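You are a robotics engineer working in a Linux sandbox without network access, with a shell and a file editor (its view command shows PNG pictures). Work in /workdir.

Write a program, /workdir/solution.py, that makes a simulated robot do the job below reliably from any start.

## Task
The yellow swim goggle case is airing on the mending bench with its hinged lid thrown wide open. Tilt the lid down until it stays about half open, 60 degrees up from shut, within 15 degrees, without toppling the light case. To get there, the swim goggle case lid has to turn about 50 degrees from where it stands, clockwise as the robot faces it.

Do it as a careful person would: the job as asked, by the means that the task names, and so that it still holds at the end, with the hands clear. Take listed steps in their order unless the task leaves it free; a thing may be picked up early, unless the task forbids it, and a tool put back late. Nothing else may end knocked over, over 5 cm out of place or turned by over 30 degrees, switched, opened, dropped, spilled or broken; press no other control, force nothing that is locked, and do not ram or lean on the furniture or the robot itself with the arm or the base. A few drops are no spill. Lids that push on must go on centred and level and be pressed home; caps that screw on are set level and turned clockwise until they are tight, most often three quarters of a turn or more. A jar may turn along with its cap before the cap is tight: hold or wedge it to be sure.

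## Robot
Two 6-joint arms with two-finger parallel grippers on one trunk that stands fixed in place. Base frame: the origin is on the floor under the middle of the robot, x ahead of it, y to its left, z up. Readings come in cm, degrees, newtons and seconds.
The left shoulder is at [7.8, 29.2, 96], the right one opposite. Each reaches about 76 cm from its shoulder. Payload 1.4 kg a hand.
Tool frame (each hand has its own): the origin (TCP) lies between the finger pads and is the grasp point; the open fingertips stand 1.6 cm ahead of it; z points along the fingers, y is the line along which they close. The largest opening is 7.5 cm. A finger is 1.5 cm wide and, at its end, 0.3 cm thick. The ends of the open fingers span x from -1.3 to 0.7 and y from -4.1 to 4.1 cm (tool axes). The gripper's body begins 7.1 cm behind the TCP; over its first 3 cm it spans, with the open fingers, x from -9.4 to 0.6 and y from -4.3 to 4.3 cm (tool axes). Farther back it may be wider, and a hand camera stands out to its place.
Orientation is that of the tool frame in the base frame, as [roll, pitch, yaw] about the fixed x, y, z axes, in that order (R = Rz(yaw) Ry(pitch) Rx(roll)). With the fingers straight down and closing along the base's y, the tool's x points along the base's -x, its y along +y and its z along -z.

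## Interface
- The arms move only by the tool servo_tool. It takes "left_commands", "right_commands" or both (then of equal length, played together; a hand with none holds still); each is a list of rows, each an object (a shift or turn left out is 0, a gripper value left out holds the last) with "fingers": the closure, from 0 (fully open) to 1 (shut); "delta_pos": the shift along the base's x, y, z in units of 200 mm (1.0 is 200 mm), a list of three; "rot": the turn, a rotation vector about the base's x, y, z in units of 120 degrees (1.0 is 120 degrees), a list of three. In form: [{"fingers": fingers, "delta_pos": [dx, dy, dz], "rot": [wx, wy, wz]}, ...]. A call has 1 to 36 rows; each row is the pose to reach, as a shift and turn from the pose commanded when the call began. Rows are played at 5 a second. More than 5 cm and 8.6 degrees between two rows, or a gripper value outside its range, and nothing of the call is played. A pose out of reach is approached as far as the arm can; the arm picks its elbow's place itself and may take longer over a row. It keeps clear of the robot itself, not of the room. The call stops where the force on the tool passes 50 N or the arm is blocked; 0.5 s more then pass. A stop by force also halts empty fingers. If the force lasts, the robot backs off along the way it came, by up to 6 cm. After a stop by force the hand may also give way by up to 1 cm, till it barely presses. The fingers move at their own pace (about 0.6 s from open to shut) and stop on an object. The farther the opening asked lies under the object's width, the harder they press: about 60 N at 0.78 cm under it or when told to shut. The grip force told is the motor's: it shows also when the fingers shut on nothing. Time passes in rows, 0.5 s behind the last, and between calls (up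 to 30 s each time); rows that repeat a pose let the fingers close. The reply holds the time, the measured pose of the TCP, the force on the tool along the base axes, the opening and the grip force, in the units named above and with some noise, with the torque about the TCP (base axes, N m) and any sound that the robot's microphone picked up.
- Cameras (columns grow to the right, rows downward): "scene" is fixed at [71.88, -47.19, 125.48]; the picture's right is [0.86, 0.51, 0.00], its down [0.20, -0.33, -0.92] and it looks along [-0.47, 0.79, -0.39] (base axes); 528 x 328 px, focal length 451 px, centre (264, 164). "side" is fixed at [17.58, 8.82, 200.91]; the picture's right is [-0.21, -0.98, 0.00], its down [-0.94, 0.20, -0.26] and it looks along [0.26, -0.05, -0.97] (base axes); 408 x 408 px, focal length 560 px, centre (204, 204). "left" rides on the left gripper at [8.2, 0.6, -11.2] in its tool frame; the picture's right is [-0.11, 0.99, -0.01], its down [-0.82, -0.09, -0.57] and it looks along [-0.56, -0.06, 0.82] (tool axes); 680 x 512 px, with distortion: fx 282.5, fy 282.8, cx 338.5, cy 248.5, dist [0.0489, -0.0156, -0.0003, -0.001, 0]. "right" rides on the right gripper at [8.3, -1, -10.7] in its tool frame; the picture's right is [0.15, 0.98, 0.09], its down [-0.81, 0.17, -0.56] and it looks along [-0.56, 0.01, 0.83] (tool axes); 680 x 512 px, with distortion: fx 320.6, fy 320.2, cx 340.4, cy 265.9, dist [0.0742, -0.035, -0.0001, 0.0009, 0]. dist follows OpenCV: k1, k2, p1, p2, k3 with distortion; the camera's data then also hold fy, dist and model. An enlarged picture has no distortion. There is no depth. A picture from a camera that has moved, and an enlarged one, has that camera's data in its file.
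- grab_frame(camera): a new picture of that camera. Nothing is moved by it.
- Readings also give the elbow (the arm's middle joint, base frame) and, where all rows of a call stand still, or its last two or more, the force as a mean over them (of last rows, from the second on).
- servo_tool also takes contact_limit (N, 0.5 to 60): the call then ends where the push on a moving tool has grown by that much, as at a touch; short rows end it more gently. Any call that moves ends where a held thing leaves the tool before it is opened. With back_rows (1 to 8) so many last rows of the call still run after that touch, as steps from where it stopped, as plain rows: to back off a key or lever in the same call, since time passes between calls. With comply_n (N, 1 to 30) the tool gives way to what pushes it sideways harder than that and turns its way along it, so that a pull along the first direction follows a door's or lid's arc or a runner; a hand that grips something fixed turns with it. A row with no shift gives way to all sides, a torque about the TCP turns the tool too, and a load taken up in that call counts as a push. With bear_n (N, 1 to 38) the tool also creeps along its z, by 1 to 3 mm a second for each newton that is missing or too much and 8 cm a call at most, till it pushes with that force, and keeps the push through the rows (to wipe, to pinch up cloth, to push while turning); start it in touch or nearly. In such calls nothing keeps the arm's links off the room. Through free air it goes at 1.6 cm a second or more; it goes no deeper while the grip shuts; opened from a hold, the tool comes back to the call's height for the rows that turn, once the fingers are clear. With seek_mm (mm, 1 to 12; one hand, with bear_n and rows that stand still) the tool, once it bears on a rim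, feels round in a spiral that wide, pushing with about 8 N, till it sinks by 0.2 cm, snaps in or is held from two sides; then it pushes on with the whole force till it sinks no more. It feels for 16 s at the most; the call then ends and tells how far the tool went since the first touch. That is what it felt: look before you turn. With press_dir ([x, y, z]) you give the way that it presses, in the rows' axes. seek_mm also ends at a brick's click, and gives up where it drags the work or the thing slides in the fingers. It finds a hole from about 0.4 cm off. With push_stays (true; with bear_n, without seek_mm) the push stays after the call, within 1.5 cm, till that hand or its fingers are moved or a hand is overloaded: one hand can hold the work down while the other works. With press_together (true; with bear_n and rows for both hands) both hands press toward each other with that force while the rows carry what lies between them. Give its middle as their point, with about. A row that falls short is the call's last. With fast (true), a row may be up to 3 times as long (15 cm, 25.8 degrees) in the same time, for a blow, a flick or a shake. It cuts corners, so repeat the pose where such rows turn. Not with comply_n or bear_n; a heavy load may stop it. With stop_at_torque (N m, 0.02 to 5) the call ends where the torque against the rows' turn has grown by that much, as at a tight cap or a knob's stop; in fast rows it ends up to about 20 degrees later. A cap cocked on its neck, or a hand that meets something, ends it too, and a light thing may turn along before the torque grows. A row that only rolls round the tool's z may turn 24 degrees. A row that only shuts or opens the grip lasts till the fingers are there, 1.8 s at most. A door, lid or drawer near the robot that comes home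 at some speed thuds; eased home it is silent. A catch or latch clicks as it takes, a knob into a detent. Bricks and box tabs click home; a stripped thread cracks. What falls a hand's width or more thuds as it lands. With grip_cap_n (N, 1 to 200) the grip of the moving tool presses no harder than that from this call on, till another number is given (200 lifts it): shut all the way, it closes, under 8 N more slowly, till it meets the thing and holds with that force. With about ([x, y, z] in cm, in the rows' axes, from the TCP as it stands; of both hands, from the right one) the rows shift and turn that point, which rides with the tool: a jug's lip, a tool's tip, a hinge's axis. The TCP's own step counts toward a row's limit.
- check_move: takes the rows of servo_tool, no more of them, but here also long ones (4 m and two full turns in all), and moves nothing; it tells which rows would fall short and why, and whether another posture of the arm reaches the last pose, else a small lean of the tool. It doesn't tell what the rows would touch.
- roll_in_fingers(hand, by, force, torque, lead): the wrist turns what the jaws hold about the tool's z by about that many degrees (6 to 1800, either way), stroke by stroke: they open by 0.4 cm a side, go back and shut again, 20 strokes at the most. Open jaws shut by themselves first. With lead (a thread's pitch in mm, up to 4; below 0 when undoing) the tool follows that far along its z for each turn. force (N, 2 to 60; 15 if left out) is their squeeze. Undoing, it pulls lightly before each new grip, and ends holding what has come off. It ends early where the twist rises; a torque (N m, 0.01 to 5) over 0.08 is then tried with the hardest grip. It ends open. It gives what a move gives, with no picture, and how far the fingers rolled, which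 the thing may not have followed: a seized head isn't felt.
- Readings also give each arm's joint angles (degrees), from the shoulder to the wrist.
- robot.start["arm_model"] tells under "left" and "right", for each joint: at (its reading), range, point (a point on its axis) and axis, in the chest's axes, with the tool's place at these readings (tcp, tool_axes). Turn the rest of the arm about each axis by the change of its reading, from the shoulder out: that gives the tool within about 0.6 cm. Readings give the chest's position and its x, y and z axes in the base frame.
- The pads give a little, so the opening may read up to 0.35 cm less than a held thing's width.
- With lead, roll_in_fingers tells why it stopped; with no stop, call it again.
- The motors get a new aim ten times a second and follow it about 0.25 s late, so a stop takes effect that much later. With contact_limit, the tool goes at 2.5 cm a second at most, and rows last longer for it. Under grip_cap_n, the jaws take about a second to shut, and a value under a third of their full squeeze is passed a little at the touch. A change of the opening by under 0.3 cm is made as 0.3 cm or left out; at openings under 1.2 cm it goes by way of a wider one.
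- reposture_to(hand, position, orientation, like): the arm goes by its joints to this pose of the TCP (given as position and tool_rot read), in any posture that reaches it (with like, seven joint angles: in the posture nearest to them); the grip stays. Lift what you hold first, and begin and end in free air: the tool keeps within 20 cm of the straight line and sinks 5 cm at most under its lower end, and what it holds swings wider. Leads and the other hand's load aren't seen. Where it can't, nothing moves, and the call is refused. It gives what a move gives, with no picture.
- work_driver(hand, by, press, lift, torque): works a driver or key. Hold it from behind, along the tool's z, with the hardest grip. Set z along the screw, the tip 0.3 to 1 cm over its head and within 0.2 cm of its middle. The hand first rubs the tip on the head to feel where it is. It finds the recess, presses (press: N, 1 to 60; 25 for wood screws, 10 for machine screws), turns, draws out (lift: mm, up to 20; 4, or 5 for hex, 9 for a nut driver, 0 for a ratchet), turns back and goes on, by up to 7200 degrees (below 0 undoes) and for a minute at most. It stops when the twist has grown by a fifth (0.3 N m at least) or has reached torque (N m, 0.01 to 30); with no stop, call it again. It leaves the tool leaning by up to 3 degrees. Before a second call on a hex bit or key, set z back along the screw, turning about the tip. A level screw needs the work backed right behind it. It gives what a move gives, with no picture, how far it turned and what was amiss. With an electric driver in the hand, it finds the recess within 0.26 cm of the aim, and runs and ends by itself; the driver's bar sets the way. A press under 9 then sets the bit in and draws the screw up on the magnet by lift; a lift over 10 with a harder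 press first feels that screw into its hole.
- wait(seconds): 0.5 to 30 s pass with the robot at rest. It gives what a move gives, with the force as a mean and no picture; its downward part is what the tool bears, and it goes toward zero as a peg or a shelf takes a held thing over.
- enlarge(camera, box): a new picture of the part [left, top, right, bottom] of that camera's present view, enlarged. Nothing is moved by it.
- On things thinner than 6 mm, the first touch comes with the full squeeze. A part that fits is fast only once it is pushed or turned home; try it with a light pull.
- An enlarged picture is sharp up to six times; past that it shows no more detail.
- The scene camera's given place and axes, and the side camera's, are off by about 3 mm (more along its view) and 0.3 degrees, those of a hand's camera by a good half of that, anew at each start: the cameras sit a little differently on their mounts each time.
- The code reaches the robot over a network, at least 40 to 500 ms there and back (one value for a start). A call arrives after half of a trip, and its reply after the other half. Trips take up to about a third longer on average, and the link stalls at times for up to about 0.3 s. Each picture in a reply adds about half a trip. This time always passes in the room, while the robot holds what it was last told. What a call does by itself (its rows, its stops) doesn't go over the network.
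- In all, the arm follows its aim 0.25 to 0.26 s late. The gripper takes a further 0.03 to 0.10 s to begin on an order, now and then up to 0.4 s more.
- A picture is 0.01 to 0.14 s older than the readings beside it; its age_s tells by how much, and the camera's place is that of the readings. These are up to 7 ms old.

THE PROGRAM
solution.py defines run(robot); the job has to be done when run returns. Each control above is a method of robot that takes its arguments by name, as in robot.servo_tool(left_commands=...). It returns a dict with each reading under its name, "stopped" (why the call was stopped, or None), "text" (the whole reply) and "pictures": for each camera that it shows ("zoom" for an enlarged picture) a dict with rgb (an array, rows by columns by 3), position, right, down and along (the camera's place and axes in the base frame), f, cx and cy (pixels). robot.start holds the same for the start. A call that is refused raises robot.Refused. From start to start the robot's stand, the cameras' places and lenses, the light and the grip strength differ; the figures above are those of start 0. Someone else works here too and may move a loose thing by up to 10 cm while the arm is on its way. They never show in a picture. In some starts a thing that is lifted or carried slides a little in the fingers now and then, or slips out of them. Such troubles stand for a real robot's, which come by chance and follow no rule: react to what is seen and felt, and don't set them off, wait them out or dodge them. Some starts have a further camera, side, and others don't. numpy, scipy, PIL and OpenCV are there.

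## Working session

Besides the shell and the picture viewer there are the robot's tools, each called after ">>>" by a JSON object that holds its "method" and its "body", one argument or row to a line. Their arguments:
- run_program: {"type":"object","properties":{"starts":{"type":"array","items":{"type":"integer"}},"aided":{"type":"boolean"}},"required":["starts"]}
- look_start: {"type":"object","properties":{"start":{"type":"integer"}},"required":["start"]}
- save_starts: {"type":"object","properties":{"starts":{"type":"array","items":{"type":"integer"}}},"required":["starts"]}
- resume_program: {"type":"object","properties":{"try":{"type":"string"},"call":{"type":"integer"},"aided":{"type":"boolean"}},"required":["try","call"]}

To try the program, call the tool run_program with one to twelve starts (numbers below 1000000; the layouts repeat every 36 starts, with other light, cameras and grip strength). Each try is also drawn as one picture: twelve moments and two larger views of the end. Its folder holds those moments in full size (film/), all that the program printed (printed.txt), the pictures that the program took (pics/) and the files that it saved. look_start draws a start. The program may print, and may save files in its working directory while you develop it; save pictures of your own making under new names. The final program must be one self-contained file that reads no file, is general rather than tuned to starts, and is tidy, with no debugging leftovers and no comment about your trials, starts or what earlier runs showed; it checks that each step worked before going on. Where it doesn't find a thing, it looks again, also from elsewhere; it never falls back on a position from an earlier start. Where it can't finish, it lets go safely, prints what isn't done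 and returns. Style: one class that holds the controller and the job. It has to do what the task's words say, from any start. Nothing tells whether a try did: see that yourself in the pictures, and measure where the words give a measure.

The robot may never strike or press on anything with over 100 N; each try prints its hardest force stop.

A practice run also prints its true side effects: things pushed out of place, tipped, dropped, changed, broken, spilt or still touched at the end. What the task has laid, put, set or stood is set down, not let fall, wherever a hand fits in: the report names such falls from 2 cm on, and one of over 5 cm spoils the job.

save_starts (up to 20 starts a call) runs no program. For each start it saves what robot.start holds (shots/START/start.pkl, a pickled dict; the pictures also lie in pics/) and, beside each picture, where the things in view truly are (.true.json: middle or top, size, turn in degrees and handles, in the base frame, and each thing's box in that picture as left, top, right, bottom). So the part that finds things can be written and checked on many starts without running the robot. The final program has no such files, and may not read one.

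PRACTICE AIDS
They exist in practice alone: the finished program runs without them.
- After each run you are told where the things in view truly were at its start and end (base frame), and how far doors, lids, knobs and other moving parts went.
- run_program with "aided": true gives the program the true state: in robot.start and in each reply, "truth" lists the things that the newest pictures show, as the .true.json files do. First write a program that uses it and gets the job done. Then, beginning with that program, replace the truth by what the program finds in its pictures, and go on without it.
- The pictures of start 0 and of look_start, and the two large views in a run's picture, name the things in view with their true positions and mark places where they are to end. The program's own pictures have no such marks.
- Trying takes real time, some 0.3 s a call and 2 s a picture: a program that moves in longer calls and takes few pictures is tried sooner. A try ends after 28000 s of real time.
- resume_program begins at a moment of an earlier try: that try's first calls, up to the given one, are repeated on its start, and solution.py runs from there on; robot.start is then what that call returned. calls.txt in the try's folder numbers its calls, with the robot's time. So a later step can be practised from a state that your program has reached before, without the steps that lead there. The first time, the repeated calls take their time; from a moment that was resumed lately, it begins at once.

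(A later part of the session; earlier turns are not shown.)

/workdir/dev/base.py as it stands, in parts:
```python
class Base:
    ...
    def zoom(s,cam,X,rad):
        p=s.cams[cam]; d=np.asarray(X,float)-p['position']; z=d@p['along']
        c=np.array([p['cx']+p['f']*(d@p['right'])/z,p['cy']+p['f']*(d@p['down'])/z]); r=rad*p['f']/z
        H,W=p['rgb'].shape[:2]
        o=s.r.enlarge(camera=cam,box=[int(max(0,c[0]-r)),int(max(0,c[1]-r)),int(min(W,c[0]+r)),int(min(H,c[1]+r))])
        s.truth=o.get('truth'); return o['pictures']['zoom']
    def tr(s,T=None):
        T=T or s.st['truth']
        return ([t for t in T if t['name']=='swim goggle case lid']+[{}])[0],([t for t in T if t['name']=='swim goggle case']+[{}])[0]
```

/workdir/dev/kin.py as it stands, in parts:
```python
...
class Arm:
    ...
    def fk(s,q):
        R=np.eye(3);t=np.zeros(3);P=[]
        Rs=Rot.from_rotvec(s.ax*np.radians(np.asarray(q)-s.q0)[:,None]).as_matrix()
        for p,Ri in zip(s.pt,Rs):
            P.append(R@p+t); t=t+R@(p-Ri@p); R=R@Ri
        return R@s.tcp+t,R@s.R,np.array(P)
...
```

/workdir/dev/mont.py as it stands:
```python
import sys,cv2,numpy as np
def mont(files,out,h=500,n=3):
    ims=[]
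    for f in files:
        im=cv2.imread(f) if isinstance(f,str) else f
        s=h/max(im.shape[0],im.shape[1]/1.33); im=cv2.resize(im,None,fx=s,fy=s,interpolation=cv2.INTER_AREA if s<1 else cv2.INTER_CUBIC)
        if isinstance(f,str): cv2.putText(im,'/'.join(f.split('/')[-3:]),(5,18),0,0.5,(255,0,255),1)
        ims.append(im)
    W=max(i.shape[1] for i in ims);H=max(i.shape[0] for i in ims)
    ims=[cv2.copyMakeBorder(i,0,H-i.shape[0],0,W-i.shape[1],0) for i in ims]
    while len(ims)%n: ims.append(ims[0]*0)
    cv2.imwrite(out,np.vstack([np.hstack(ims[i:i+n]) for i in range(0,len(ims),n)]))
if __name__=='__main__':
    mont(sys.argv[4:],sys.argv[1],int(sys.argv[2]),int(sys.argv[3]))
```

>>> {"method": "run_program", "body": {
  "starts": [0,2,9,13],
  "aided": true
}}

```text
start 0: the program ran to its end; ended at 29 s after 31 calls; force stops 0; side effects: none; picture: runs/003_start0/film.png
truly, at the start (base frame, cm): swim goggle case lid middle [55.6, 7.5, 87.1], turned to 110.0 degrees (shut 0.0, open 110.0); fabric dye box middle [54.1, -18.1, 87.4], turned 14.0 degrees; swim goggle case middle [58.7, 3.7, 83.5], turned 39.0 degrees; thread spool middle [62.6, -8.8, 84.1], turned -157.0 degrees; coat button middle [63.4, 10.8, 81.8], turned -156.0 degrees; thread spool middle [64.6, -2.3, 84.1], turned 179.0 degrees; size tab middle [66.1, 9.2, 81.8], turned -71.0 degrees
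truly, at the end (base frame, cm): swim goggle case lid middle [57.8, 4.8, 87.1], turned to 110.0 degrees (shut 0.0, open 110.0); swim goggle case middle [60.7, 0.9, 83.5], turned 36.0 degrees; coat button middle [63.4, 10.8, 81.8], turned -156.0 degrees; size tab middle [66.1, 9.2, 81.8], turned -71.0 degrees; thread spool middle [64.6, -2.3, 84.1], turned 179.0 degrees; coat button middle [70.3, 5.3, 81.8], turned -124.0 degrees; thread spool middle [62.6, -8.8, 84.1], turned -157.0 degrees; cocktail napkin middle [67.7, 24.9, 81.7], its own corners [[58.9, 32.8, 81.8], [59.7, 16.5, 81.7], [76.0, 17.2, 81.8], [75.3, 33.5, 81.8]], 100% lying open; empty bobbin middle [68.3, -10.4, 82.2], turned 133.0 degrees; fabric dye box middle [54.1, -18.1, 87.4], turned 14.0 degrees; stitch count dial middle [80.6, 9.9, 85.2], turned to 0.0 degrees (shut 0.0, open 90.0); empty bobbin middle [74.7, -8.0, 82.2], turned 133.0 degrees; sewing machine power switch middle [81.7, 1.2, 85.2], turned to -10.0 degrees (shut -10.0, open 10.0); sewing machine run switch middle [83.8, 3.6, 93.2], turned to -10.0 degrees (shut -10.0, open 10.0); sewing tape measure middle [67.5, -18.2, 82.4], turned -132.0 degrees; shuttle cover middle [78.6, 30.0, 85.4], turned to -0.0 degrees (shut 0.0, open 80.0)
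truly, parts that move: swim goggle case lid turns from 0 (shut) to 110 (open) degrees: 110 at the start, 109.2 to 110 on the way, 110 at the end; stitch count dial turns from 0 (shut) to 90 (open) degrees: 0 at the start, 0 to 0 on the way, 0 at the end; sewing machine power switch turns from -10 (shut) to 10 (open) degrees: -10 at the start, -10 to -10 on the way, -10 at the end; shuttle cover turns from 0 (shut) to 80 (open) degrees: -0 at the start, -0 to -0 on the way, -0 at the end; sewing machine run switch turns from -10 (shut) to 10 (open) degrees: -10 at the start, -10 to -10 on the way, -10 at the end
.1]], 'moves': 'turns', 'axis': [-0.78, -0.63, 0.0], 'pivot': [57.1, 5.6, 85.2], 'now': 110.0, 'shut_open': [0.0, 110.0]} {'name': 'swim goggle case', 'centre': [58.7, 3.7, 83.5], 'size': [8.8, 4.9, 3.5], 'yaw': 39.0, 'tilt': 0, 'foot_top_z': [81.7, 85.2]}
left t 9.3 cmd [51.6 10.9 91.6] err [-0.33  0.12  0.03] [-0.1  0.6  0.1] F [-2.7, -0.3, 0.7] [26.7, 17.1, 0.0, 118.9, -14.4, 104.3, 8.9] None []
left t 10.8 cmd [51.9 10.8 88.6] err [ 0.08 -0.16  0.53] [-0.3 -0.1  0.1] F [-2.1, 0.8, 1.6] [26.8, 21.8, 0.0, 119.9, -20.8, 104.4, 8.8] None []
left t 11.7 cmd [51.5 11.1 88.1] err [ 0.12 -0.17  0.46] [-0.3 -0.1  0.1] F [-0.1, -1.3, 2.5] [26.7, 21.9, 0.0, 121.5, -22.4, 104.4, 8.7] None []
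left t 15.4 cmd [53.1  9.1 87.5] err [0.08 0.21 0.33] [ 0.  -0.4 -0.1] F [-5.8, 4.3, 1.0] [27.9, 26.6, 0.0, 116.5, -22.3, 105.4, 8.9] None []
   TH 120 now 110.0 [58.7, 3.7, 83.5] 0 39.0
left t 17.1 cmd [53.4  8.4 88.3] err [0.09 0.26 0.28] [ 0.  -0.4 -0.1] F [-3.4, 2.5, 0.0] [28.5, 26.6, 0.0, 114.3, -19.9, 105.9, 9.2] None []
   TH 110 now 109.9 [58.7, 3.7, 83.5] 0 39.0
left t 18.7 cmd [53.7  8.  88.9] err [0.08 0.22 0.27] [ 0.  -0.4 -0.1] F [-0.9, 1.5, -0.7] [28.8, 26.6, 0.0, 112.4, -18.1, 106.2, 9.4] None []
   TH 100 now 109.4 [59.1, 3.2, 83.5] 0 39.0
left t 21.0 cmd [54.1  7.5 89.4] err [-0.    0.31  0.25] [ 0.  -0.3 -0.2] F [-3.4, 2.0, -0.9] [29.1, 26.9, 0.0, 110.7, -16.4, 106.4, 9.5] None []
   TH 90 now 109.2 [59.5, 2.7, 83.5] 0 38.0
left t 22.5 cmd [54.6  6.9 89.8] err [0.06 0.32 0.26] [-0.  -0.5 -0.1] F [-2.8, 2.4, -0.4] [29.4, 27.9, 0.0, 108.2, -15.0, 106.8, 9.8] None []
   TH 80 now 109.3 [59.9, 2.1, 83.5] 0 37.0
left t 24.6 cmd [55.   6.3 90. ] err [0.07 0.27 0.32] [-0.  -0.4 -0.1] F [-4.0, 2.4, 0.1] [29.9, 28.7, 0.0, 106.0, -13.5, 107.2, 10.0] None []
   TH 70 now 109.5 [60.2, 1.6, 83.5] 0 37.0
left t 25.9 cmd [55.5  5.8 90.1] err [0.12 0.11 0.48] [-0.  -0.5 -0. ] F [-4.2, 2.9, 1.1] [30.3, 29.9, 0.0, 103.5, -12.4, 107.6, 10.3] None []
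   TH 60 now 110.0 [60.7, 0.9, 83.5] 0 36.0
left t 28.5 cmd [53.   8.9 93.1] err [ 0.26 -0.5  -0.15] [-0.1 -0.1  0.2] F [2.8, -3.7, -2.9] [29.0, 21.2, 0.0, 110.2, -10.1, 106.5, 9.9] None []
({'name': 'swim goggle case lid', 'centre': [57.8, 4.8, 87.1], 'handles': [[58.0, 4.6, 90.1]], 'moves': 'turns', 'axis': [-0.81, -0.59, 0.0], 'pivot': [59.2, 2.9, 85.2], 'now': 110.0, 'shut_open': [0.0, 110.0]}, {'name': 'swim goggle case', 'centre': [60.7, 0.9, 83.5], 'size': [8.8, 4.9, 3.5], 'yaw': 36.0, 'tilt': 0, 'foot_top_z': [81.7, 85.2]})

start 2: the program ran to its end; ended at 35 s after 30 calls; force stops 0; side effects: none; picture: runs/003_start2/film.png
truly, at the start (base frame, cm): swim goggle case lid middle [52.8, -4.6, 94.4], turned to 106.4 degrees (shut 0.0, open 110.0); thread spool middle [68.8, -22.5, 90.5], turned 146.0 degrees; swim goggle case middle [55.8, -0.1, 90.0], turned 147.0 degrees; sewing tape measure middle [73.6, -36.5, 88.7], turned -87.0 degrees; thread spool middle [74.3, -19.5, 90.5], turned -175.0 degrees
truly, at the end (base frame, cm): swim goggle case lid middle [54.4, -2.3, 95.5], turned to 65.4 degrees (shut 0.0, open 110.0); swim goggle case middle [56.1, 0.5, 90.0], turned 148.0 degrees; size tab middle [72.3, -1.4, 88.0], turned -52.0 degrees; thread spool middle [68.8, -22.5, 90.5], turned 146.0 degrees; coat button middle [75.2, 1.9, 88.1], turned 136.0 degrees; thread spool middle [74.3, -19.5, 90.5], turned -175.0 degrees; coat button middle [76.5, -1.1, 88.1], turned 123.0 degrees; empty bobbin middle [78.4, -11.8, 88.5], turned 121.0 degrees; empty bobbin middle [80.5, -27.4, 88.5], turned -145.0 degrees; cocktail napkin middle [78.3, 17.8, 88.0], its own corners [[69.0, 27.9, 88.0], [68.2, 9.1, 88.0], [87.0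, 8.1, 88.0], [87.8, 26.9, 88.0]], 100% lying open; sewing tape measure middle [73.6, -36.5, 88.7], turned -87.0 degrees; stitch count dial middle [91.5, -0.7, 92.0], turned to 0.0 degrees (shut 0.0, open 90.0); sewing machine power switch middle [92.0, -10.8, 92.0], turned to -10.0 degrees (shut -10.0, open 10.0); sewing machine run switch middle [94.6, -8.3, 101.2], turned to -10.0 degrees (shut -10.0, open 10.0)
truly, parts that move: swim goggle case lid turns from 0 (shut) to 110 (open) degrees: 106.4 at the start, 65.4 to 106.4 on the way, 65.4 at the end; sewing machine power switch turns from -10 (shut) to 10 (open) degrees: -10 at the start, -10 to -10 on the way, -10 at the end; stitch count dial turns from 0 (shut) to 90 (open) degrees: 0 at the start, 0 to 0 on the way, 0 at the end; sewing machine run switch turns from -10 (shut) to 10 (open) degrees: -10 at the start, -10 to -10 on the way, -10 at the end
, -0.55, 0.0], 'pivot': [54.2, -2.5, 92.1], 'now': 106.4, 'shut_open': [0.0, 110.0]} {'name': 'swim goggle case', 'centre': [55.8, -0.1, 90.0], 'size': [10.3, 5.7, 4.1], 'yaw': 147.0, 'tilt': 0, 'foot_top_z': [87.9, 92.1]}
right t 9.3 cmd [49.  -8.5 99.2] err [-0.37 -0.05  0.03] [0.  0.2 0.1] F [-5.5, -2.1, -1.7] [32.1, 8.0, 0.0, 111.4, 2.7, 108.9, 11.5] None []
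right t 11.0 cmd [49.4 -8.5 96.2] err [-0.09  0.12  0.56] [ 0.4 -0.3  0.1] F [-0.1, 0.8, 4.1] [31.8, 10.9, 0.0, 114.5, -4.0, 108.6, 11.4] None []
right t 12.1 cmd [49.1 -8.7 95.6] err [-0.08  0.08  0.41] [ 0.3 -0.1  0.1] F [-0.8, 1.2, 1.1] [31.8, 10.9, 0.0, 115.9, -5.1, 108.6, 11.4] None []
right t 16.8 cmd [50.4 -6.7 94.8] err [-0.33 -0.34 -0.02] [-0.3  0.4  0.5] F [-3.2, -2.6, 0.2] [33.0, 15.7, 0.0, 112.6, -5.8, 109.4, 11.7] None []
   TH 120 now 106.4 [55.8, -0.1, 90.0] 0 147.0
right t 19.1 cmd [50.9 -5.9 96. ] err [-0.06 -0.18  0.14] [-0.  -0.2  0.4] F [-3.4, -3.0, -0.8] [33.5, 16.7, 0.0, 108.5, -3.2, 109.9, 11.9] None []
   TH 110 now 105.4 [55.8, -0.1, 90.0] 0 147.0
right t 20.6 cmd [51.  -5.5 96.5] err [-0.15 -0.18  0.05] [-0.1 -0.1  0.4] F [-3.4, -3.1, -0.8] [34.0, 16.7, 0.0, 107.2, -1.8, 110.3, 12.2] None []
   TH 100 now 102.6 [55.8, 0.0, 90.0] 0 146.0
right t 23.9 cmd [51.4 -4.9 97.1] err [-0.   -0.29  0.19] [-0.1 -0.2  0.4] F [-4.2, -4.0, -1.1] [34.1, 17.8, 0.0, 104.1, 0.2, 110.4, 12.2] None []
   TH 90 now 93.8 [55.9, 0.1, 90.0] 0 147.0
right t 25.5 cmd [51.7 -4.2 97.4] err [-0.02 -0.31  0.19] [ 0.  -0.3  0.3] F [-4.0, -3.5, -1.1] [34.8, 18.8, 0.0, 102.0, 1.2, 111.1, 12.7] None []
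   TH 80 now 85.6 [56.0, 0.3, 90.0] 0 147.0
right t 28.8 cmd [52.2 -3.4 97.7] err [ 0.06 -0.24  0.26] [ 0.1 -0.3  0.3] F [-5.6, -3.9, -1.3] [35.2, 20.5, 0.0, 98.8, 2.8, 111.4, 12.9] None []
   TH 70 now 75.6 [56.1, 0.5, 90.0] 0 148.0
right t 30.4 cmd [52.6 -2.8 97.8] err [-0.   -0.27  0.21] [ 0.  -0.2  0.4] F [-5.5, -5.0, -1.2] [35.6, 21.9, 0.0, 96.7, 3.6, 111.7, 13.1] None []
   TH 60 now 65.4 [56.1, 0.5, 90.0] 0 148.0
right t 33.9 cmd [ 50.4  -6.1 100.8] err [ 0.28  0.29 -0.28] [ 0.2 -0.1  0. ] F [3.9, 3.1, -0.1] [34.0, 14.0, 0.0, 101.4, 6.8, 110.5, 12.7] None []
({'name': 'swim goggle case lid', 'centre': [54.4, -2.3, 95.5], 'handles': [[55.8, 0.0, 97.8]], 'moves': 'turns', 'axis': [0.85, -0.53, 0.0], 'pivot': [54.6, -1.9, 92.1], 'now': 65.4, 'shut_open': [0.0, 110.0]}, {'name': 'swim goggle case', 'centre': [56.1, 0.5, 90.0], 'size': [10.3, 5.7, 4.1], 'yaw': 148.0, 'tilt': 0, 'foot_top_z': [87.9, 92.1]})

start 9: the program ran to its end; ended at 36 s after 30 calls; force stops 0; side effects: none; picture: runs/003_start9/film.png
truly, at the start (base frame, cm): swim goggle case lid middle [57.3, 3.8, 99.3], turned to 110.0 degrees (shut 0.0, open 110.0); shower gel bottle middle [52.6, 24.2, 102.1], turned 139.0 degrees; shower gel flip lid middle [52.6, 24.2, 111.3], turned to -0.0 degrees (shut 0.0, open 150.0); thread spool middle [65.7, -21.9, 96.1], turned -179.0 degrees; sewing tape measure middle [68.9, -35.7, 94.2], turned -162.0 degrees; swim goggle case middle [62.5, 2.8, 95.3], turned 80.0 degrees; size tab middle [70.8, -11.7, 93.5], turned -152.0 degrees; iron-on patch middle [74.1, 39.5, 93.5], turned 141.0 degrees
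truly, at the end (base frame, cm): swim goggle case lid middle [59.5, 3.2, 99.3], turned to 110.0 degrees (shut 0.0, open 110.0); swim goggle case middle [64.8, 2.5, 95.3], turned 82.0 degrees; shower gel bottle middle [52.6, 24.2, 102.1], turned 139.0 degrees; shower gel flip lid middle [52.6, 24.2, 111.3], turned to -0.0 degrees (shut 0.0, open 150.0); coat button middle [72.7, -1.3, 93.6], turned -162.0 degrees; size tab middle [70.8, -11.7, 93.5], turned -152.0 degrees; coat button middle [78.6, -2.3, 93.6], turned 170.0 degrees; cocktail napkin middle [79.4, 13.6, 93.4], its own corners [[70.9, 23.9, 93.5], [69.0, 5.6, 93.4], [87.3, 3.6, 93.5], [89.2, 21.9, 93.5]], 100% lying open; thread spool middle [65.7, -21.9, 96.1], turned -179.0 degrees; empty bobbin middle [77.7, -18.3, 94.0], turned 160.0 degrees; thread spool middle [75.4, -26.3, 96.1], turned 150.0 degrees; stitch count dial middle [91.1, -5.3, 97.3], turned to 0.0 degrees (shut 0.0, open 90.0); sewing tape measure middle [68.9, -35.7, 94.2], turned -162.0 degrees; shuttle cover middle [92.3, 17.5, 97.6], turned to -0.0 degrees (shut 0.0, open 80.0); sewing machine power switch middle [91.0, -15.1, 97.3], turned to -10.0 degrees (shut -10.0, open 10.0); iron-on patch middle [74.1, 39.5, 93.5], turned 141.0 degrees
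truly, parts that move: swim goggle case lid turns from 0 (shut) to 110 (open) degrees: 110 at the start, 110 to 110 on the way, 110 at the end; shower gel flip lid turns from 0 (shut) to 150 (open) degrees: -0 at the start, -0 to -0 on the way, -0 at the end; stitch count dial turns from 0 (shut) to 90 (open) degrees: 0 at the start, 0 to 0 on the way, 0 at the end; shuttle cover turns from 0 (shut) to 80 (open) degrees: -0 at the start, -0 to -0 on the way, -0 at the end; sewing machine power switch turns from -10 (shut) to 10 (open) degrees: -10 at the start, -10 to -10 on the way, -10 at the end; sewing machine run switch turns from -10 (shut) to 10 (open) degrees: -10 at the start, -10 to -10 on the way, -10 at the end
 [-0.18, -0.98, 0.0], 'pivot': [59.8, 3.3, 97.3], 'now': 110.0, 'shut_open': [0.0, 110.0]} {'name': 'swim goggle case', 'centre': [62.5, 2.8, 95.3], 'size': [9.7, 5.4, 3.9], 'yaw': 80.0, 'tilt': 0, 'foot_top_z': [93.4, 97.3]}
left t 9.9 cmd [ 51.6   4.8 104. ] err [-0.49  0.12  0.11] [0.4 0.3 0.1] F [-5.0, 3.1, -3.1] [34.8, 15.4, 0.0, 91.0, 16.5, 111.4, 13.0] None []
left t 11.6 cmd [ 52.1   4.7 100.9] err [-0.02 -0.05  0.78] [-0.2 -0.6  0.1] F [1.1, -0.9, 2.9] [34.4, 17.4, 0.0, 94.6, 9.7, 111.1, 12.7] None []
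left t 12.6 cmd [ 51.7   4.8 100.2] err [-0.01 -0.04  0.03] [0.3 0.3 0. ] F [0.6, -1.7, 1.0] [34.5, 17.4, 0.0, 97.2, 8.2, 111.1, 12.8] None []
left t 17.4 cmd [ 54.2   4.4 100.2] err [-0.15 -0.01  0.25] [-0.2 -0.5  0. ] F [-4.9, 2.5, -0.3] [33.2, 21.6, 0.0, 91.7, 8.3, 110.1, 12.0] None []
   TH 120 now 110.0 [62.5, 2.8, 95.3] 0 80.0
left t 19.1 cmd [ 54.7   4.3 100.7] err [-0.24  0.06  0.21] [-0.1 -0.4  0.1] F [-3.5, 2.9, -2.6] [32.9, 22.5, 0.0, 89.3, 9.9, 109.9, 11.9] None []
   TH 110 now 110.0 [62.7, 2.8, 95.3] 0 80.0
left t 20.8 cmd [ 55.4   4.1 101.4] err [-0.22  0.03  0.32] [-0.2 -0.5  0.1] F [-4.5, 2.2, -1.1] [32.7, 23.7, 0.0, 85.9, 12.0, 109.7, 11.8] None []
   TH 100 now 110.0 [63.2, 2.7, 95.3] 0 80.0
left t 24.1 cmd [ 56.    4.  101.8] err [-0.16 -0.05  0.37] [-0.2 -0.5  0.1] F [-5.8, 1.8, -1.6] [32.4, 25.1, 0.0, 82.9, 13.5, 109.4, 11.7] None []
   TH 90 now 110.0 [63.6, 2.6, 95.3] 0 81.0
left t 25.8 cmd [ 56.7   3.9 102.2] err [-0.2  -0.09  0.35] [-0.2 -0.5  0.1] F [-3.3, 2.0, -1.5] [32.0, 26.4, 0.0, 80.3, 14.7, 109.1, 11.4] None []
   TH 80 now 110.0 [63.8, 2.6, 95.3] 0 81.0
left t 29.2 cmd [ 57.5   3.8 102.5] err [-0.25 -0.04  0.4 ] [-0.2 -0.6  0.1] F [-5.5, 2.6, -1.6] [31.6, 28.0, 0.0, 77.2, 16.1, 108.7, 11.2] None []
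   TH 70 now 110.0 [64.1, 2.6, 95.3] 0 81.0
left t 30.9 cmd [ 58.4   3.6 102.6] err [-0.12 -0.05  0.57] [-0.4 -0.8  0.1] F [-4.5, 3.4, -1.7] [31.2, 30.2, 0.0, 73.5, 17.2, 108.4, 10.9] None []
   TH 60 now 110.0 [64.8, 2.5, 95.3] 0 82.0
left t 34.5 cmd [ 54.4   4.4 105.6] err [ 0.41 -0.19 -0.28] [ 0.  -0.  -0.5] F [5.8, -2.8, 1.3] [32.6, 22.9, 0.0, 78.6, 20.5, 109.1, 11.4] None []
({'name': 'swim goggle case lid', 'centre': [59.5, 3.2, 99.3], 'handles': [[59.9, 3.2, 102.7]], 'moves': 'turns', 'axis': [-0.14, -0.99, 0.0], 'pivot': [62.1, 2.8, 97.3], 'now': 110.0, 'shut_open': [0.0, 110.0]}, {'name': 'swim goggle case', 'centre': [64.8, 2.5, 95.3], 'size': [9.7, 5.4, 3.9], 'yaw': 82.0, 'tilt': 0, 'foot_top_z': [93.4, 97.3]})

start 13: the program ran to its end; ended at 37 s after 31 calls; force stops 0; side effects: none; picture: runs/003_start13/film.png
truly, at the start (base frame, cm): swim goggle case lid middle [60.3, -0.4, 85.3], turned to 110.0 degrees (shut 0.0, open 110.0); insoles box middle [62.5, 19.0, 85.3], turned -39.0 degrees; swim goggle case middle [65.2, -1.0, 81.6], turned 84.0 degrees
truly, at the end (base frame, cm): swim goggle case lid middle [60.4, -0.4, 85.3], turned to 110.0 degrees (shut 0.0, open 110.0); swim goggle case middle [65.4, -0.9, 81.6], turned 84.0 degrees; insoles box middle [62.5, 19.0, 85.3], turned -39.0 degrees; cocktail napkin middle [78.6, 8.8, 79.8], its own corners [[70.5, 18.3, 79.8], [68.9, 1.2, 79.8], [86.1, -0.5, 79.9], [87.7, 16.7, 79.9]], 100% lying open; size tab middle [78.5, -10.1, 79.8], turned -77.0 degrees; thread spool middle [72.7, -19.7, 82.1], turned -147.0 degrees; coat button middle [82.0, -3.9, 79.9], turned 170.0 degrees; empty bobbin middle [81.4, -21.0, 80.3], turned -143.0 degrees; thread spool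 middle [69.0, -31.2, 82.1], turned -173.0 degrees; shuttle cover middle [90.6, 12.6, 83.7], turned to -0.0 degrees (shut 0.0, open 80.0); iron-on patch middle [78.3, 28.5, 79.9], turned 172.0 degrees; empty bobbin middle [83.3, -25.2, 80.3], turned 140.0 degrees; sewing machine power switch middle [89.8, -18.0, 83.5], turned to -10.0 degrees (shut -10.0, open 10.0); iron-on patch middle [82.2, 25.9, 79.9], turned 161.0 degrees; thread tension dial middle [93.5, 5.0, 102.6], turned to 90.0 degrees (shut 0.0, open 180.0); sewing machine run switch middle [92.3, -15.8, 91.9], turned to -10.0 degrees (shut -10.0, open 10.0)
truly, parts that move: swim goggle case lid turns from 0 (shut) to 110 (open) degrees: 110 at the start, 110 to 110 on the way, 110 at the end; shuttle cover turns from 0 (shut) to 80 (open) degrees: -0 at the start, -0 to -0 on the way, -0 at the end; sewing machine power switch turns from -10 (shut) to 10 (open) degrees: -10 at the start, -10 to -10 on the way, -10 at the end; sewing machine run switch turns from -10 (shut) to 10 (open) degrees: -10 at the start, -10 to -10 on the way, -10 at the end; thread tension dial turns from 0 (shut) to 180 (open) degrees: 90 at the start, 90 to 90 on the way, 90 at the end
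ns', 'axis': [-0.11, -0.99, 0.0], 'pivot': [62.7, -0.7, 83.4], 'now': 110.0, 'shut_open': [0.0, 110.0]} {'name': 'swim goggle case', 'centre': [65.2, -1.0, 81.6], 'size': [9.1, 5.1, 3.7], 'yaw': 84.0, 'tilt': 0, 'foot_top_z': [79.8, 83.4]}
left t 11.2 cmd [54.7  0.2 89.9] err [-0.16  0.09  0.25] [-0.1  0.3  0.1] F [-4.0, 2.7, 0.5] [37.9, 35.6, 0.0, 93.9, -5.1, 116.9, 17.4] None []
left t 13.0 cmd [54.8  0.1 86.7] err [-0.01 -0.15  0.8 ] [-0.6 -0.3 -0. ] F [0.3, -0.6, 2.4] [37.9, 39.1, 0.0, 95.5, -10.9, 116.9, 17.4] None []
left t 14.1 cmd [54.7  0.3 86.1] err [-0.03 -0.23  0.74] [-0.6 -0.2 -0. ] F [0.5, -0.2, 2.2] [37.9, 39.3, 0.0, 96.6, -12.2, 116.8, 17.4] None []
left t 18.8 cmd [57.3  0.1 85.5] err [-0.08 -0.13  0.53] [-0.5 -0.6  0.2] F [-2.5, 0.5, 0.0] [36.3, 44.2, 0.0, 90.2, -11.3, 115.8, 16.2] None []
   TH 120 now 110.0 [65.2, -1.0, 81.6] 0 84.0
left t 20.6 cmd [57.7 -0.  86.4] err [-0.14 -0.13  0.29] [-0.3 -0.4  0.2] F [-5.2, 2.3, -0.1] [36.2, 44.4, 0.0, 88.1, -9.2, 115.7, 16.2] None []
   TH 110 now 110.0 [65.2, -1.0, 81.6] 0 84.0
left t 22.4 cmd [58.3 -0.1 87.2] err [-0.14 -0.16  0.34] [-0.3 -0.4  0.2] F [-4.5, 2.8, 0.5] [35.8, 44.5, 0.0, 85.6, -7.0, 115.4, 16.0] None []
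   TH 100 now 110.0 [65.2, -1.0, 81.6] 0 84.0
left t 25.7 cmd [58.9 -0.1 87.7] err [-0.17 -0.19  0.53] [-0.5 -0.6  0.2] F [-3.9, 3.1, 0.8] [35.5, 44.8, 0.0, 83.6, -5.5, 115.1, 15.8] None []
   TH 90 now 110.0 [65.2, -1.0, 81.6] 0 84.0
left t 27.3 cmd [59.7 -0.2 87.9] err [-0.11 -0.12  0.5 ] [-0.4 -0.5  0.2] F [-10.3, 6.2, 0.1] [34.9, 46.0, 0.0, 80.9, -4.2, 114.6, 15.5] None []
   TH 80 now 110.0 [65.2, -1.0, 81.6] 0 84.0
left t 30.5 cmd [60.4 -0.3 88.1] err [-0.13 -0.15  0.58] [-0.5 -0.6  0.3] F [-9.3, 5.5, 0.4] [34.7, 47.2, 0.0, 78.1, -2.6, 114.4, 15.3] None []
   TH 70 now 110.0 [65.2, -1.0, 81.6] 0 84.0
left t 32.1 cmd [61.2 -0.4 88.2] err [-0.12 -0.14  0.54] [-0.4 -0.5  0.2] F [-5.0, 1.2, 2.7] [34.2, 48.8, 0.0, 75.2, -1.4, 114.0, 15.0] None []
   TH 60 now 110.0 [65.2, -1.0, 81.6] 0 84.0
left t 35.5 cmd [57.2  0.1 91.2] err [ 0.47 -0.08 -0.44] [ 0.   0.  -0.3] F [4.7, -1.6, -1.3] [35.9, 40.4, 0.0, 84.6, -1.4, 115.1, 15.7] None []
({'name': 'swim goggle case lid', 'centre': [60.4, -0.4, 85.3], 'handles': [[60.7, -0.4, 88.5]], 'moves': 'turns', 'axis': [-0.11, -0.99, 0.0], 'pivot': [62.9, -0.6, 83.4], 'now': 110.0, 'shut_open': [0.0, 110.0]}, {'name': 'swim goggle case', 'centre': [65.4, -0.9, 81.6], 'size': [9.1, 5.1, 3.7], 'yaw': 84.0, 'tilt': 0, 'foot_top_z': [79.8, 83.4]})
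```

```bash
cd /workdir; ls runs/003_start13/pics | grep png; python3 dev/mont.py dev/m.jpg 360 4 $(for s in 0 2 9 13; do ls runs/003_start$s/pics/*.png | tail -8 | sed -n '3,6p'; done)
```

```text
000_left.png
000_right.png
000_scene.png
000_side.png
001_zoom.png
002_zoom.png
006_zoom.png
007_zoom.png
012_zoom.png
013_zoom.png
014_left.png
019_zoom.png
020_zoom.png
021_left.png
025_zoom.png
026_zoom.png
027_left.png
031_zoom.png
032_zoom.png
033_left.png
035_zoom.png
037_zoom.png
```

View /workdir/dev/m.jpg

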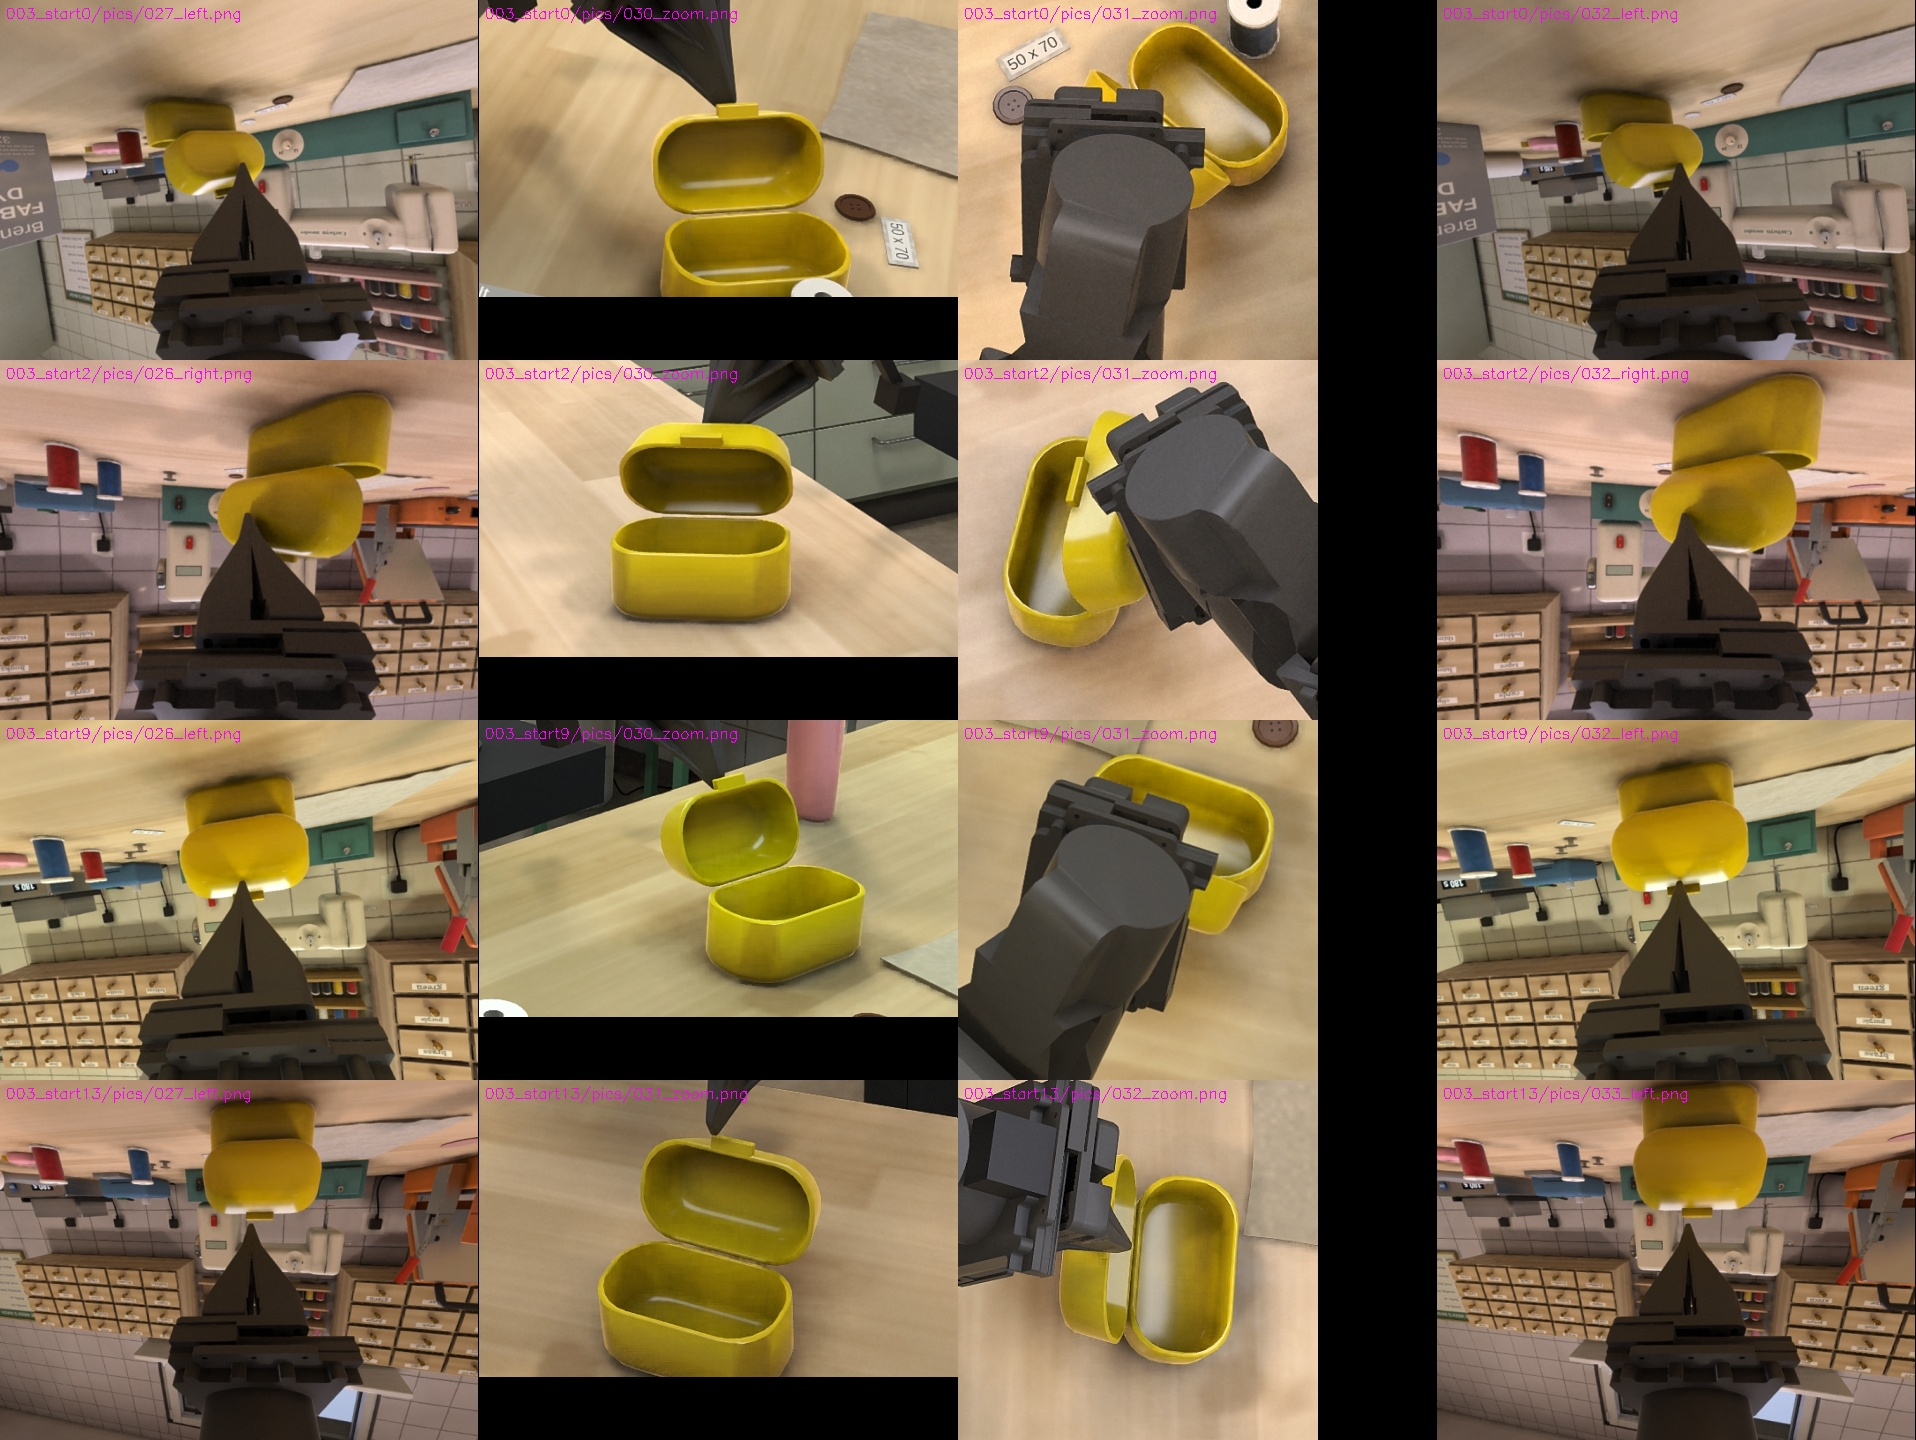

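```bash
cd /workdir; cat > dev/exp2.py <<'EOF'
import pickle
def play(b,paths,fingers=1):
    n=max(len(v) for v in paths.values())
    paths={h:v+[v[-1]]*(n-len(v)) for h,v in paths.items()}
    for i in range(0,n,36):
        kw={}
        for h,pts in paths.items():
            p0,R0=b.cmd[h]
            kw[h+'_commands']=[{'fingers':fingers,'delta_pos':((p-p0)/20).tolist(),'rot':(Rot.from_matrix(R@R0.T).as_rotvec(degrees=True)/120).tolist()} for p,R in pts[i:i+36]]
            b.cmd[h]=pts[i:i+36][-1]
        b.st=b.r.servo_tool(**kw)
        ex=[l for l in b.st['text'].split('\n') if not l.startswith(('left_','right_','chest','t:')) and 'allow a turn' not in l]
        if ex or b.st['stopped']: print(b.st['stopped'],ex)
def jpath(A,qs):
    out=[]
    for a,c in zip(qs[:-1],qs[1:]):
        n=2
        while True:
            P=[A.fk(a+(c-a)*k/n)[:2] for k in range(n+1)]
            if all(np.linalg.norm(x[0]-y[0])<4 and Rot.from_matrix(x[1]@y[1].T).magnitude()<np.radians(8) for x,y in zip(P,P[1:])): break
            n+=1
        out+=P[1:]
    return out
def run(robot):
    b=Base(robot); l,c=b.tr(); piv=np.array(l['pivot'])
    paths={}
    for h,sg in (('left',1),('right',-1)):
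        A=b.arm[h]; q=A.q0
        q1=np.array([q[0],-12,100,80,90,q[5]])
        q2=np.array([q[0]*0.5,-35,100,65,90,0])
        q3=np.array([8,-35,95,62,90,sg*100])
        paths[h]=jpath(A,[q,q1,q2,q3])
    play(b,paths)
    out={'state':{k:v for k,v in b.st.items() if k!='pictures'},'full':{},'zoom':{},'truth':{}}
    for cam in list(b.cams):
        o=robot.grab_frame(camera=cam); b.cams[cam]=out['full'][cam]=o['pictures'][cam]
        for t in o['truth']: out['truth'][(t['name'],tuple(t.get('centre',[])))]=t
        try: out['zoom'][cam]=b.zoom(cam,piv,10)
        except Exception as e: print(cam,e)
    out['truth']=list(out['truth'].values())
    pickle.dump(out,open('look.pkl','wb'))
EOF
cat dev/kin.py dev/base.py dev/exp2.py > solution.py
```

```text
(no output)
```

>>> {"method": "run_program", "body": {
  "starts": [8,15],
  "aided": true
}}

```text
start 8: the program ran to its end; ended at 8 s after 9 calls; force stops 0; side effects: none; picture: runs/004_start8/film.png
truly, at the start (base frame, cm): swim goggle case lid middle [58.2, 8.3, 104.4], turned to 110.0 degrees (shut 0.0, open 110.0); fabric dye box middle [58.6, 31.6, 107.0], turned -128.0 degrees; vinegar bottle middle [55.2, -18.7, 111.5], turned 125.0 degrees; swim goggle case middle [63.1, 6.3, 100.4], turned 68.0 degrees
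truly, at the end (base frame, cm): swim goggle case lid middle [58.2, 8.3, 104.4], turned to 110.0 degrees (shut 0.0, open 110.0); vinegar bottle middle [55.2, -18.7, 111.5], turned 125.0 degrees; fabric dye box middle [58.6, 31.6, 107.0], turned -128.0 degrees; dry shampoo can middle [69.0, -16.8, 109.2], turned -68.0 degrees; swim goggle case middle [63.1, 6.3, 100.4], turned 68.0 degrees
truly, parts that move: swim goggle case lid turns from 0 (shut) to 110 (open) degrees: 110 at the start, 110 to 110 on the way, 110 at the end

start 15: the program ran to its end; ended at 6 s after 9 calls; force stops 0; side effects: none; picture: runs/004_start15/film.png
truly, at the start (base frame, cm): swim goggle case lid middle [43.9, 5.1, 82.3], turned to 110.0 degrees (shut 0.0, open 110.0); night cream jar middle [48.6, 24.8, 82.0], turned 141.0 degrees; swim goggle case middle [47.6, 1.8, 78.7], turned 48.0 degrees; bubble bath flip lid middle [55.2, -8.0, 92.0], turned to -0.0 degrees (shut 0.0, open 150.0); bubble bath bottle middle [55.3, -8.0, 84.3], turned -122.0 degrees; thread spool middle [55.7, -15.4, 79.2], turned -160.0 degrees; thread spool middle [61.3, -16.8, 79.2], turned -167.0 degrees; cocktail napkin middle [67.2, 12.7, 77.0], its own corners [[59.2, 21.8, 77.0], [58.0, 5.2, 77.0], [74.7, 3.9, 77.0], [75.8, 20.5, 77.0]], 100% lying open; size tab middle [61.1, -5.8, 77.0], turned -74.0 degrees; iron-on patch middle [59.6, 40.1, 77.0], turned -178.0 degrees
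truly, at the end (base frame, cm): swim goggle case lid middle [43.9, 5.1, 82.3], turned to 110.0 degrees (shut 0.0, open 110.0); night cream jar middle [48.6, 24.8, 82.0], turned 141.0 degrees
truly, parts that move: swim goggle case lid turns from 0 (shut) to 110 (open) degrees: 110 at the start, 110 to 110 on the way, 110 at the end; bubble bath flip lid turns from 0 (shut) to 150 (open) degrees: -0 at the start, -0 to -0 on the way, -0 at the end
```

```bash
cd /workdir; ls runs/004_start8; python3 dev/mont.py dev/m.jpg 360 4 $(for s in 8 15; do ls runs/004_start$s/pics/*.png | tail -8 ; done)
```

```text
calls.txt
film
film.png
look.pkl
pics
printed.txt
solution.py
```

View /workdir/dev/m.jpg

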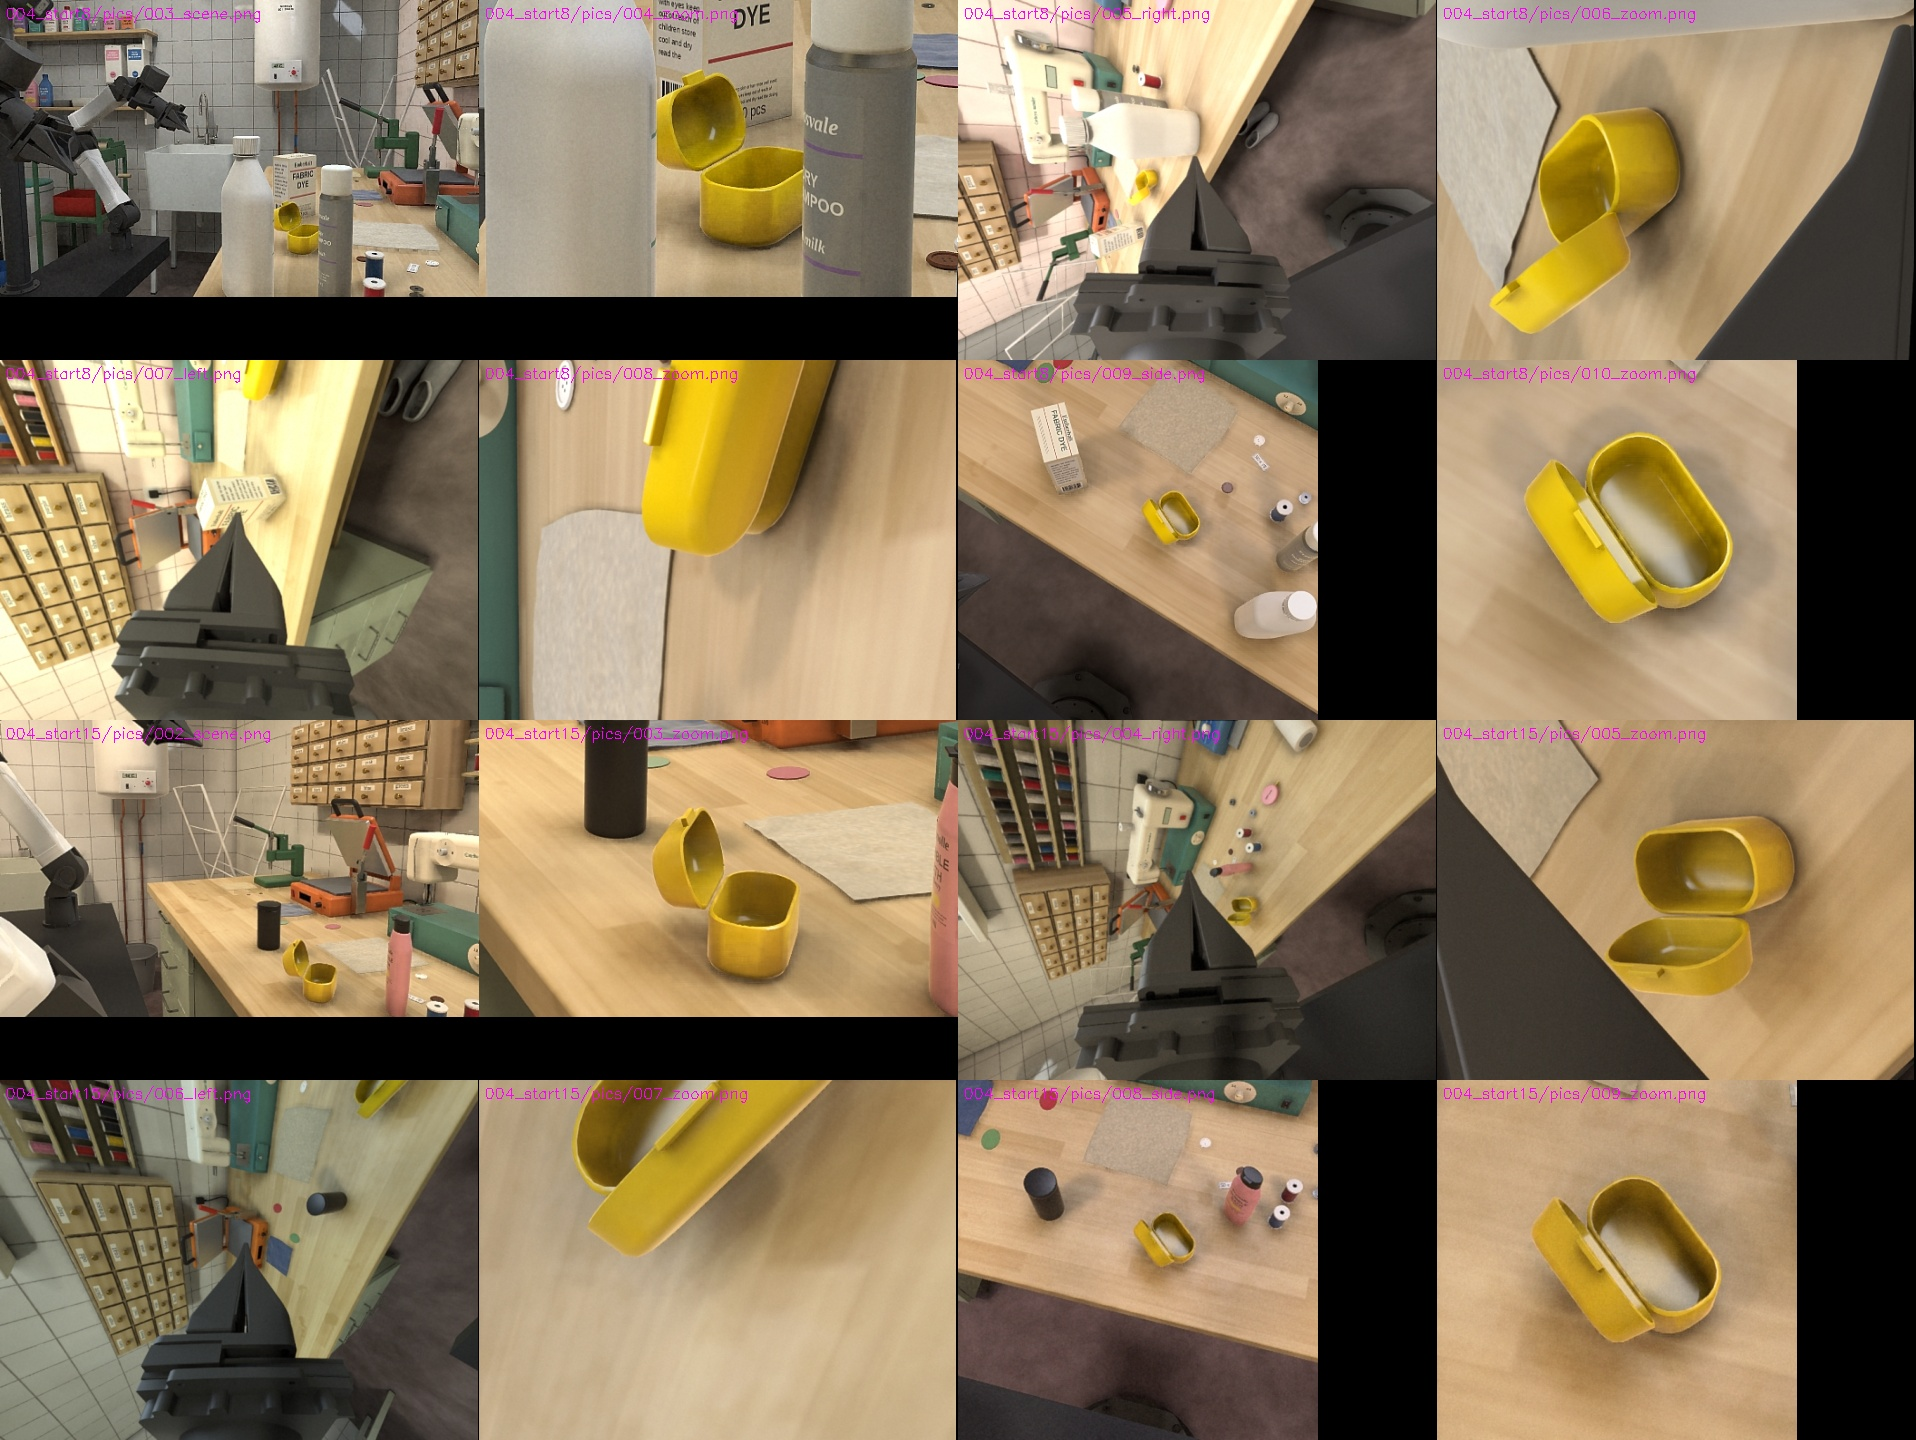

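```bash
cd /workdir; sed -i 's/q3=np.array(\[8,-35,95,62,90,sg\*100\])/q3=np.array([22,-35,95,65,90,-100])/' dev/exp2.py
python3 - <<'EOF'
s=open('/workdir/dev/exp2.py').read()
s=s.replace("'zoom':{},","'zoom':{},'wide':{},").replace("        except Exception as e: print(cam,e)\n","        except Exception as e: print(cam,e)\n        if cam in b.arm: out['wide'][cam]=b.zoom(cam,piv,26)\n")
open('/workdir/dev/exp2.py','w').write(s)
EOF
cat dev/kin.py dev/base.py dev/exp2.py > solution.py
```

```text
(no output)
```

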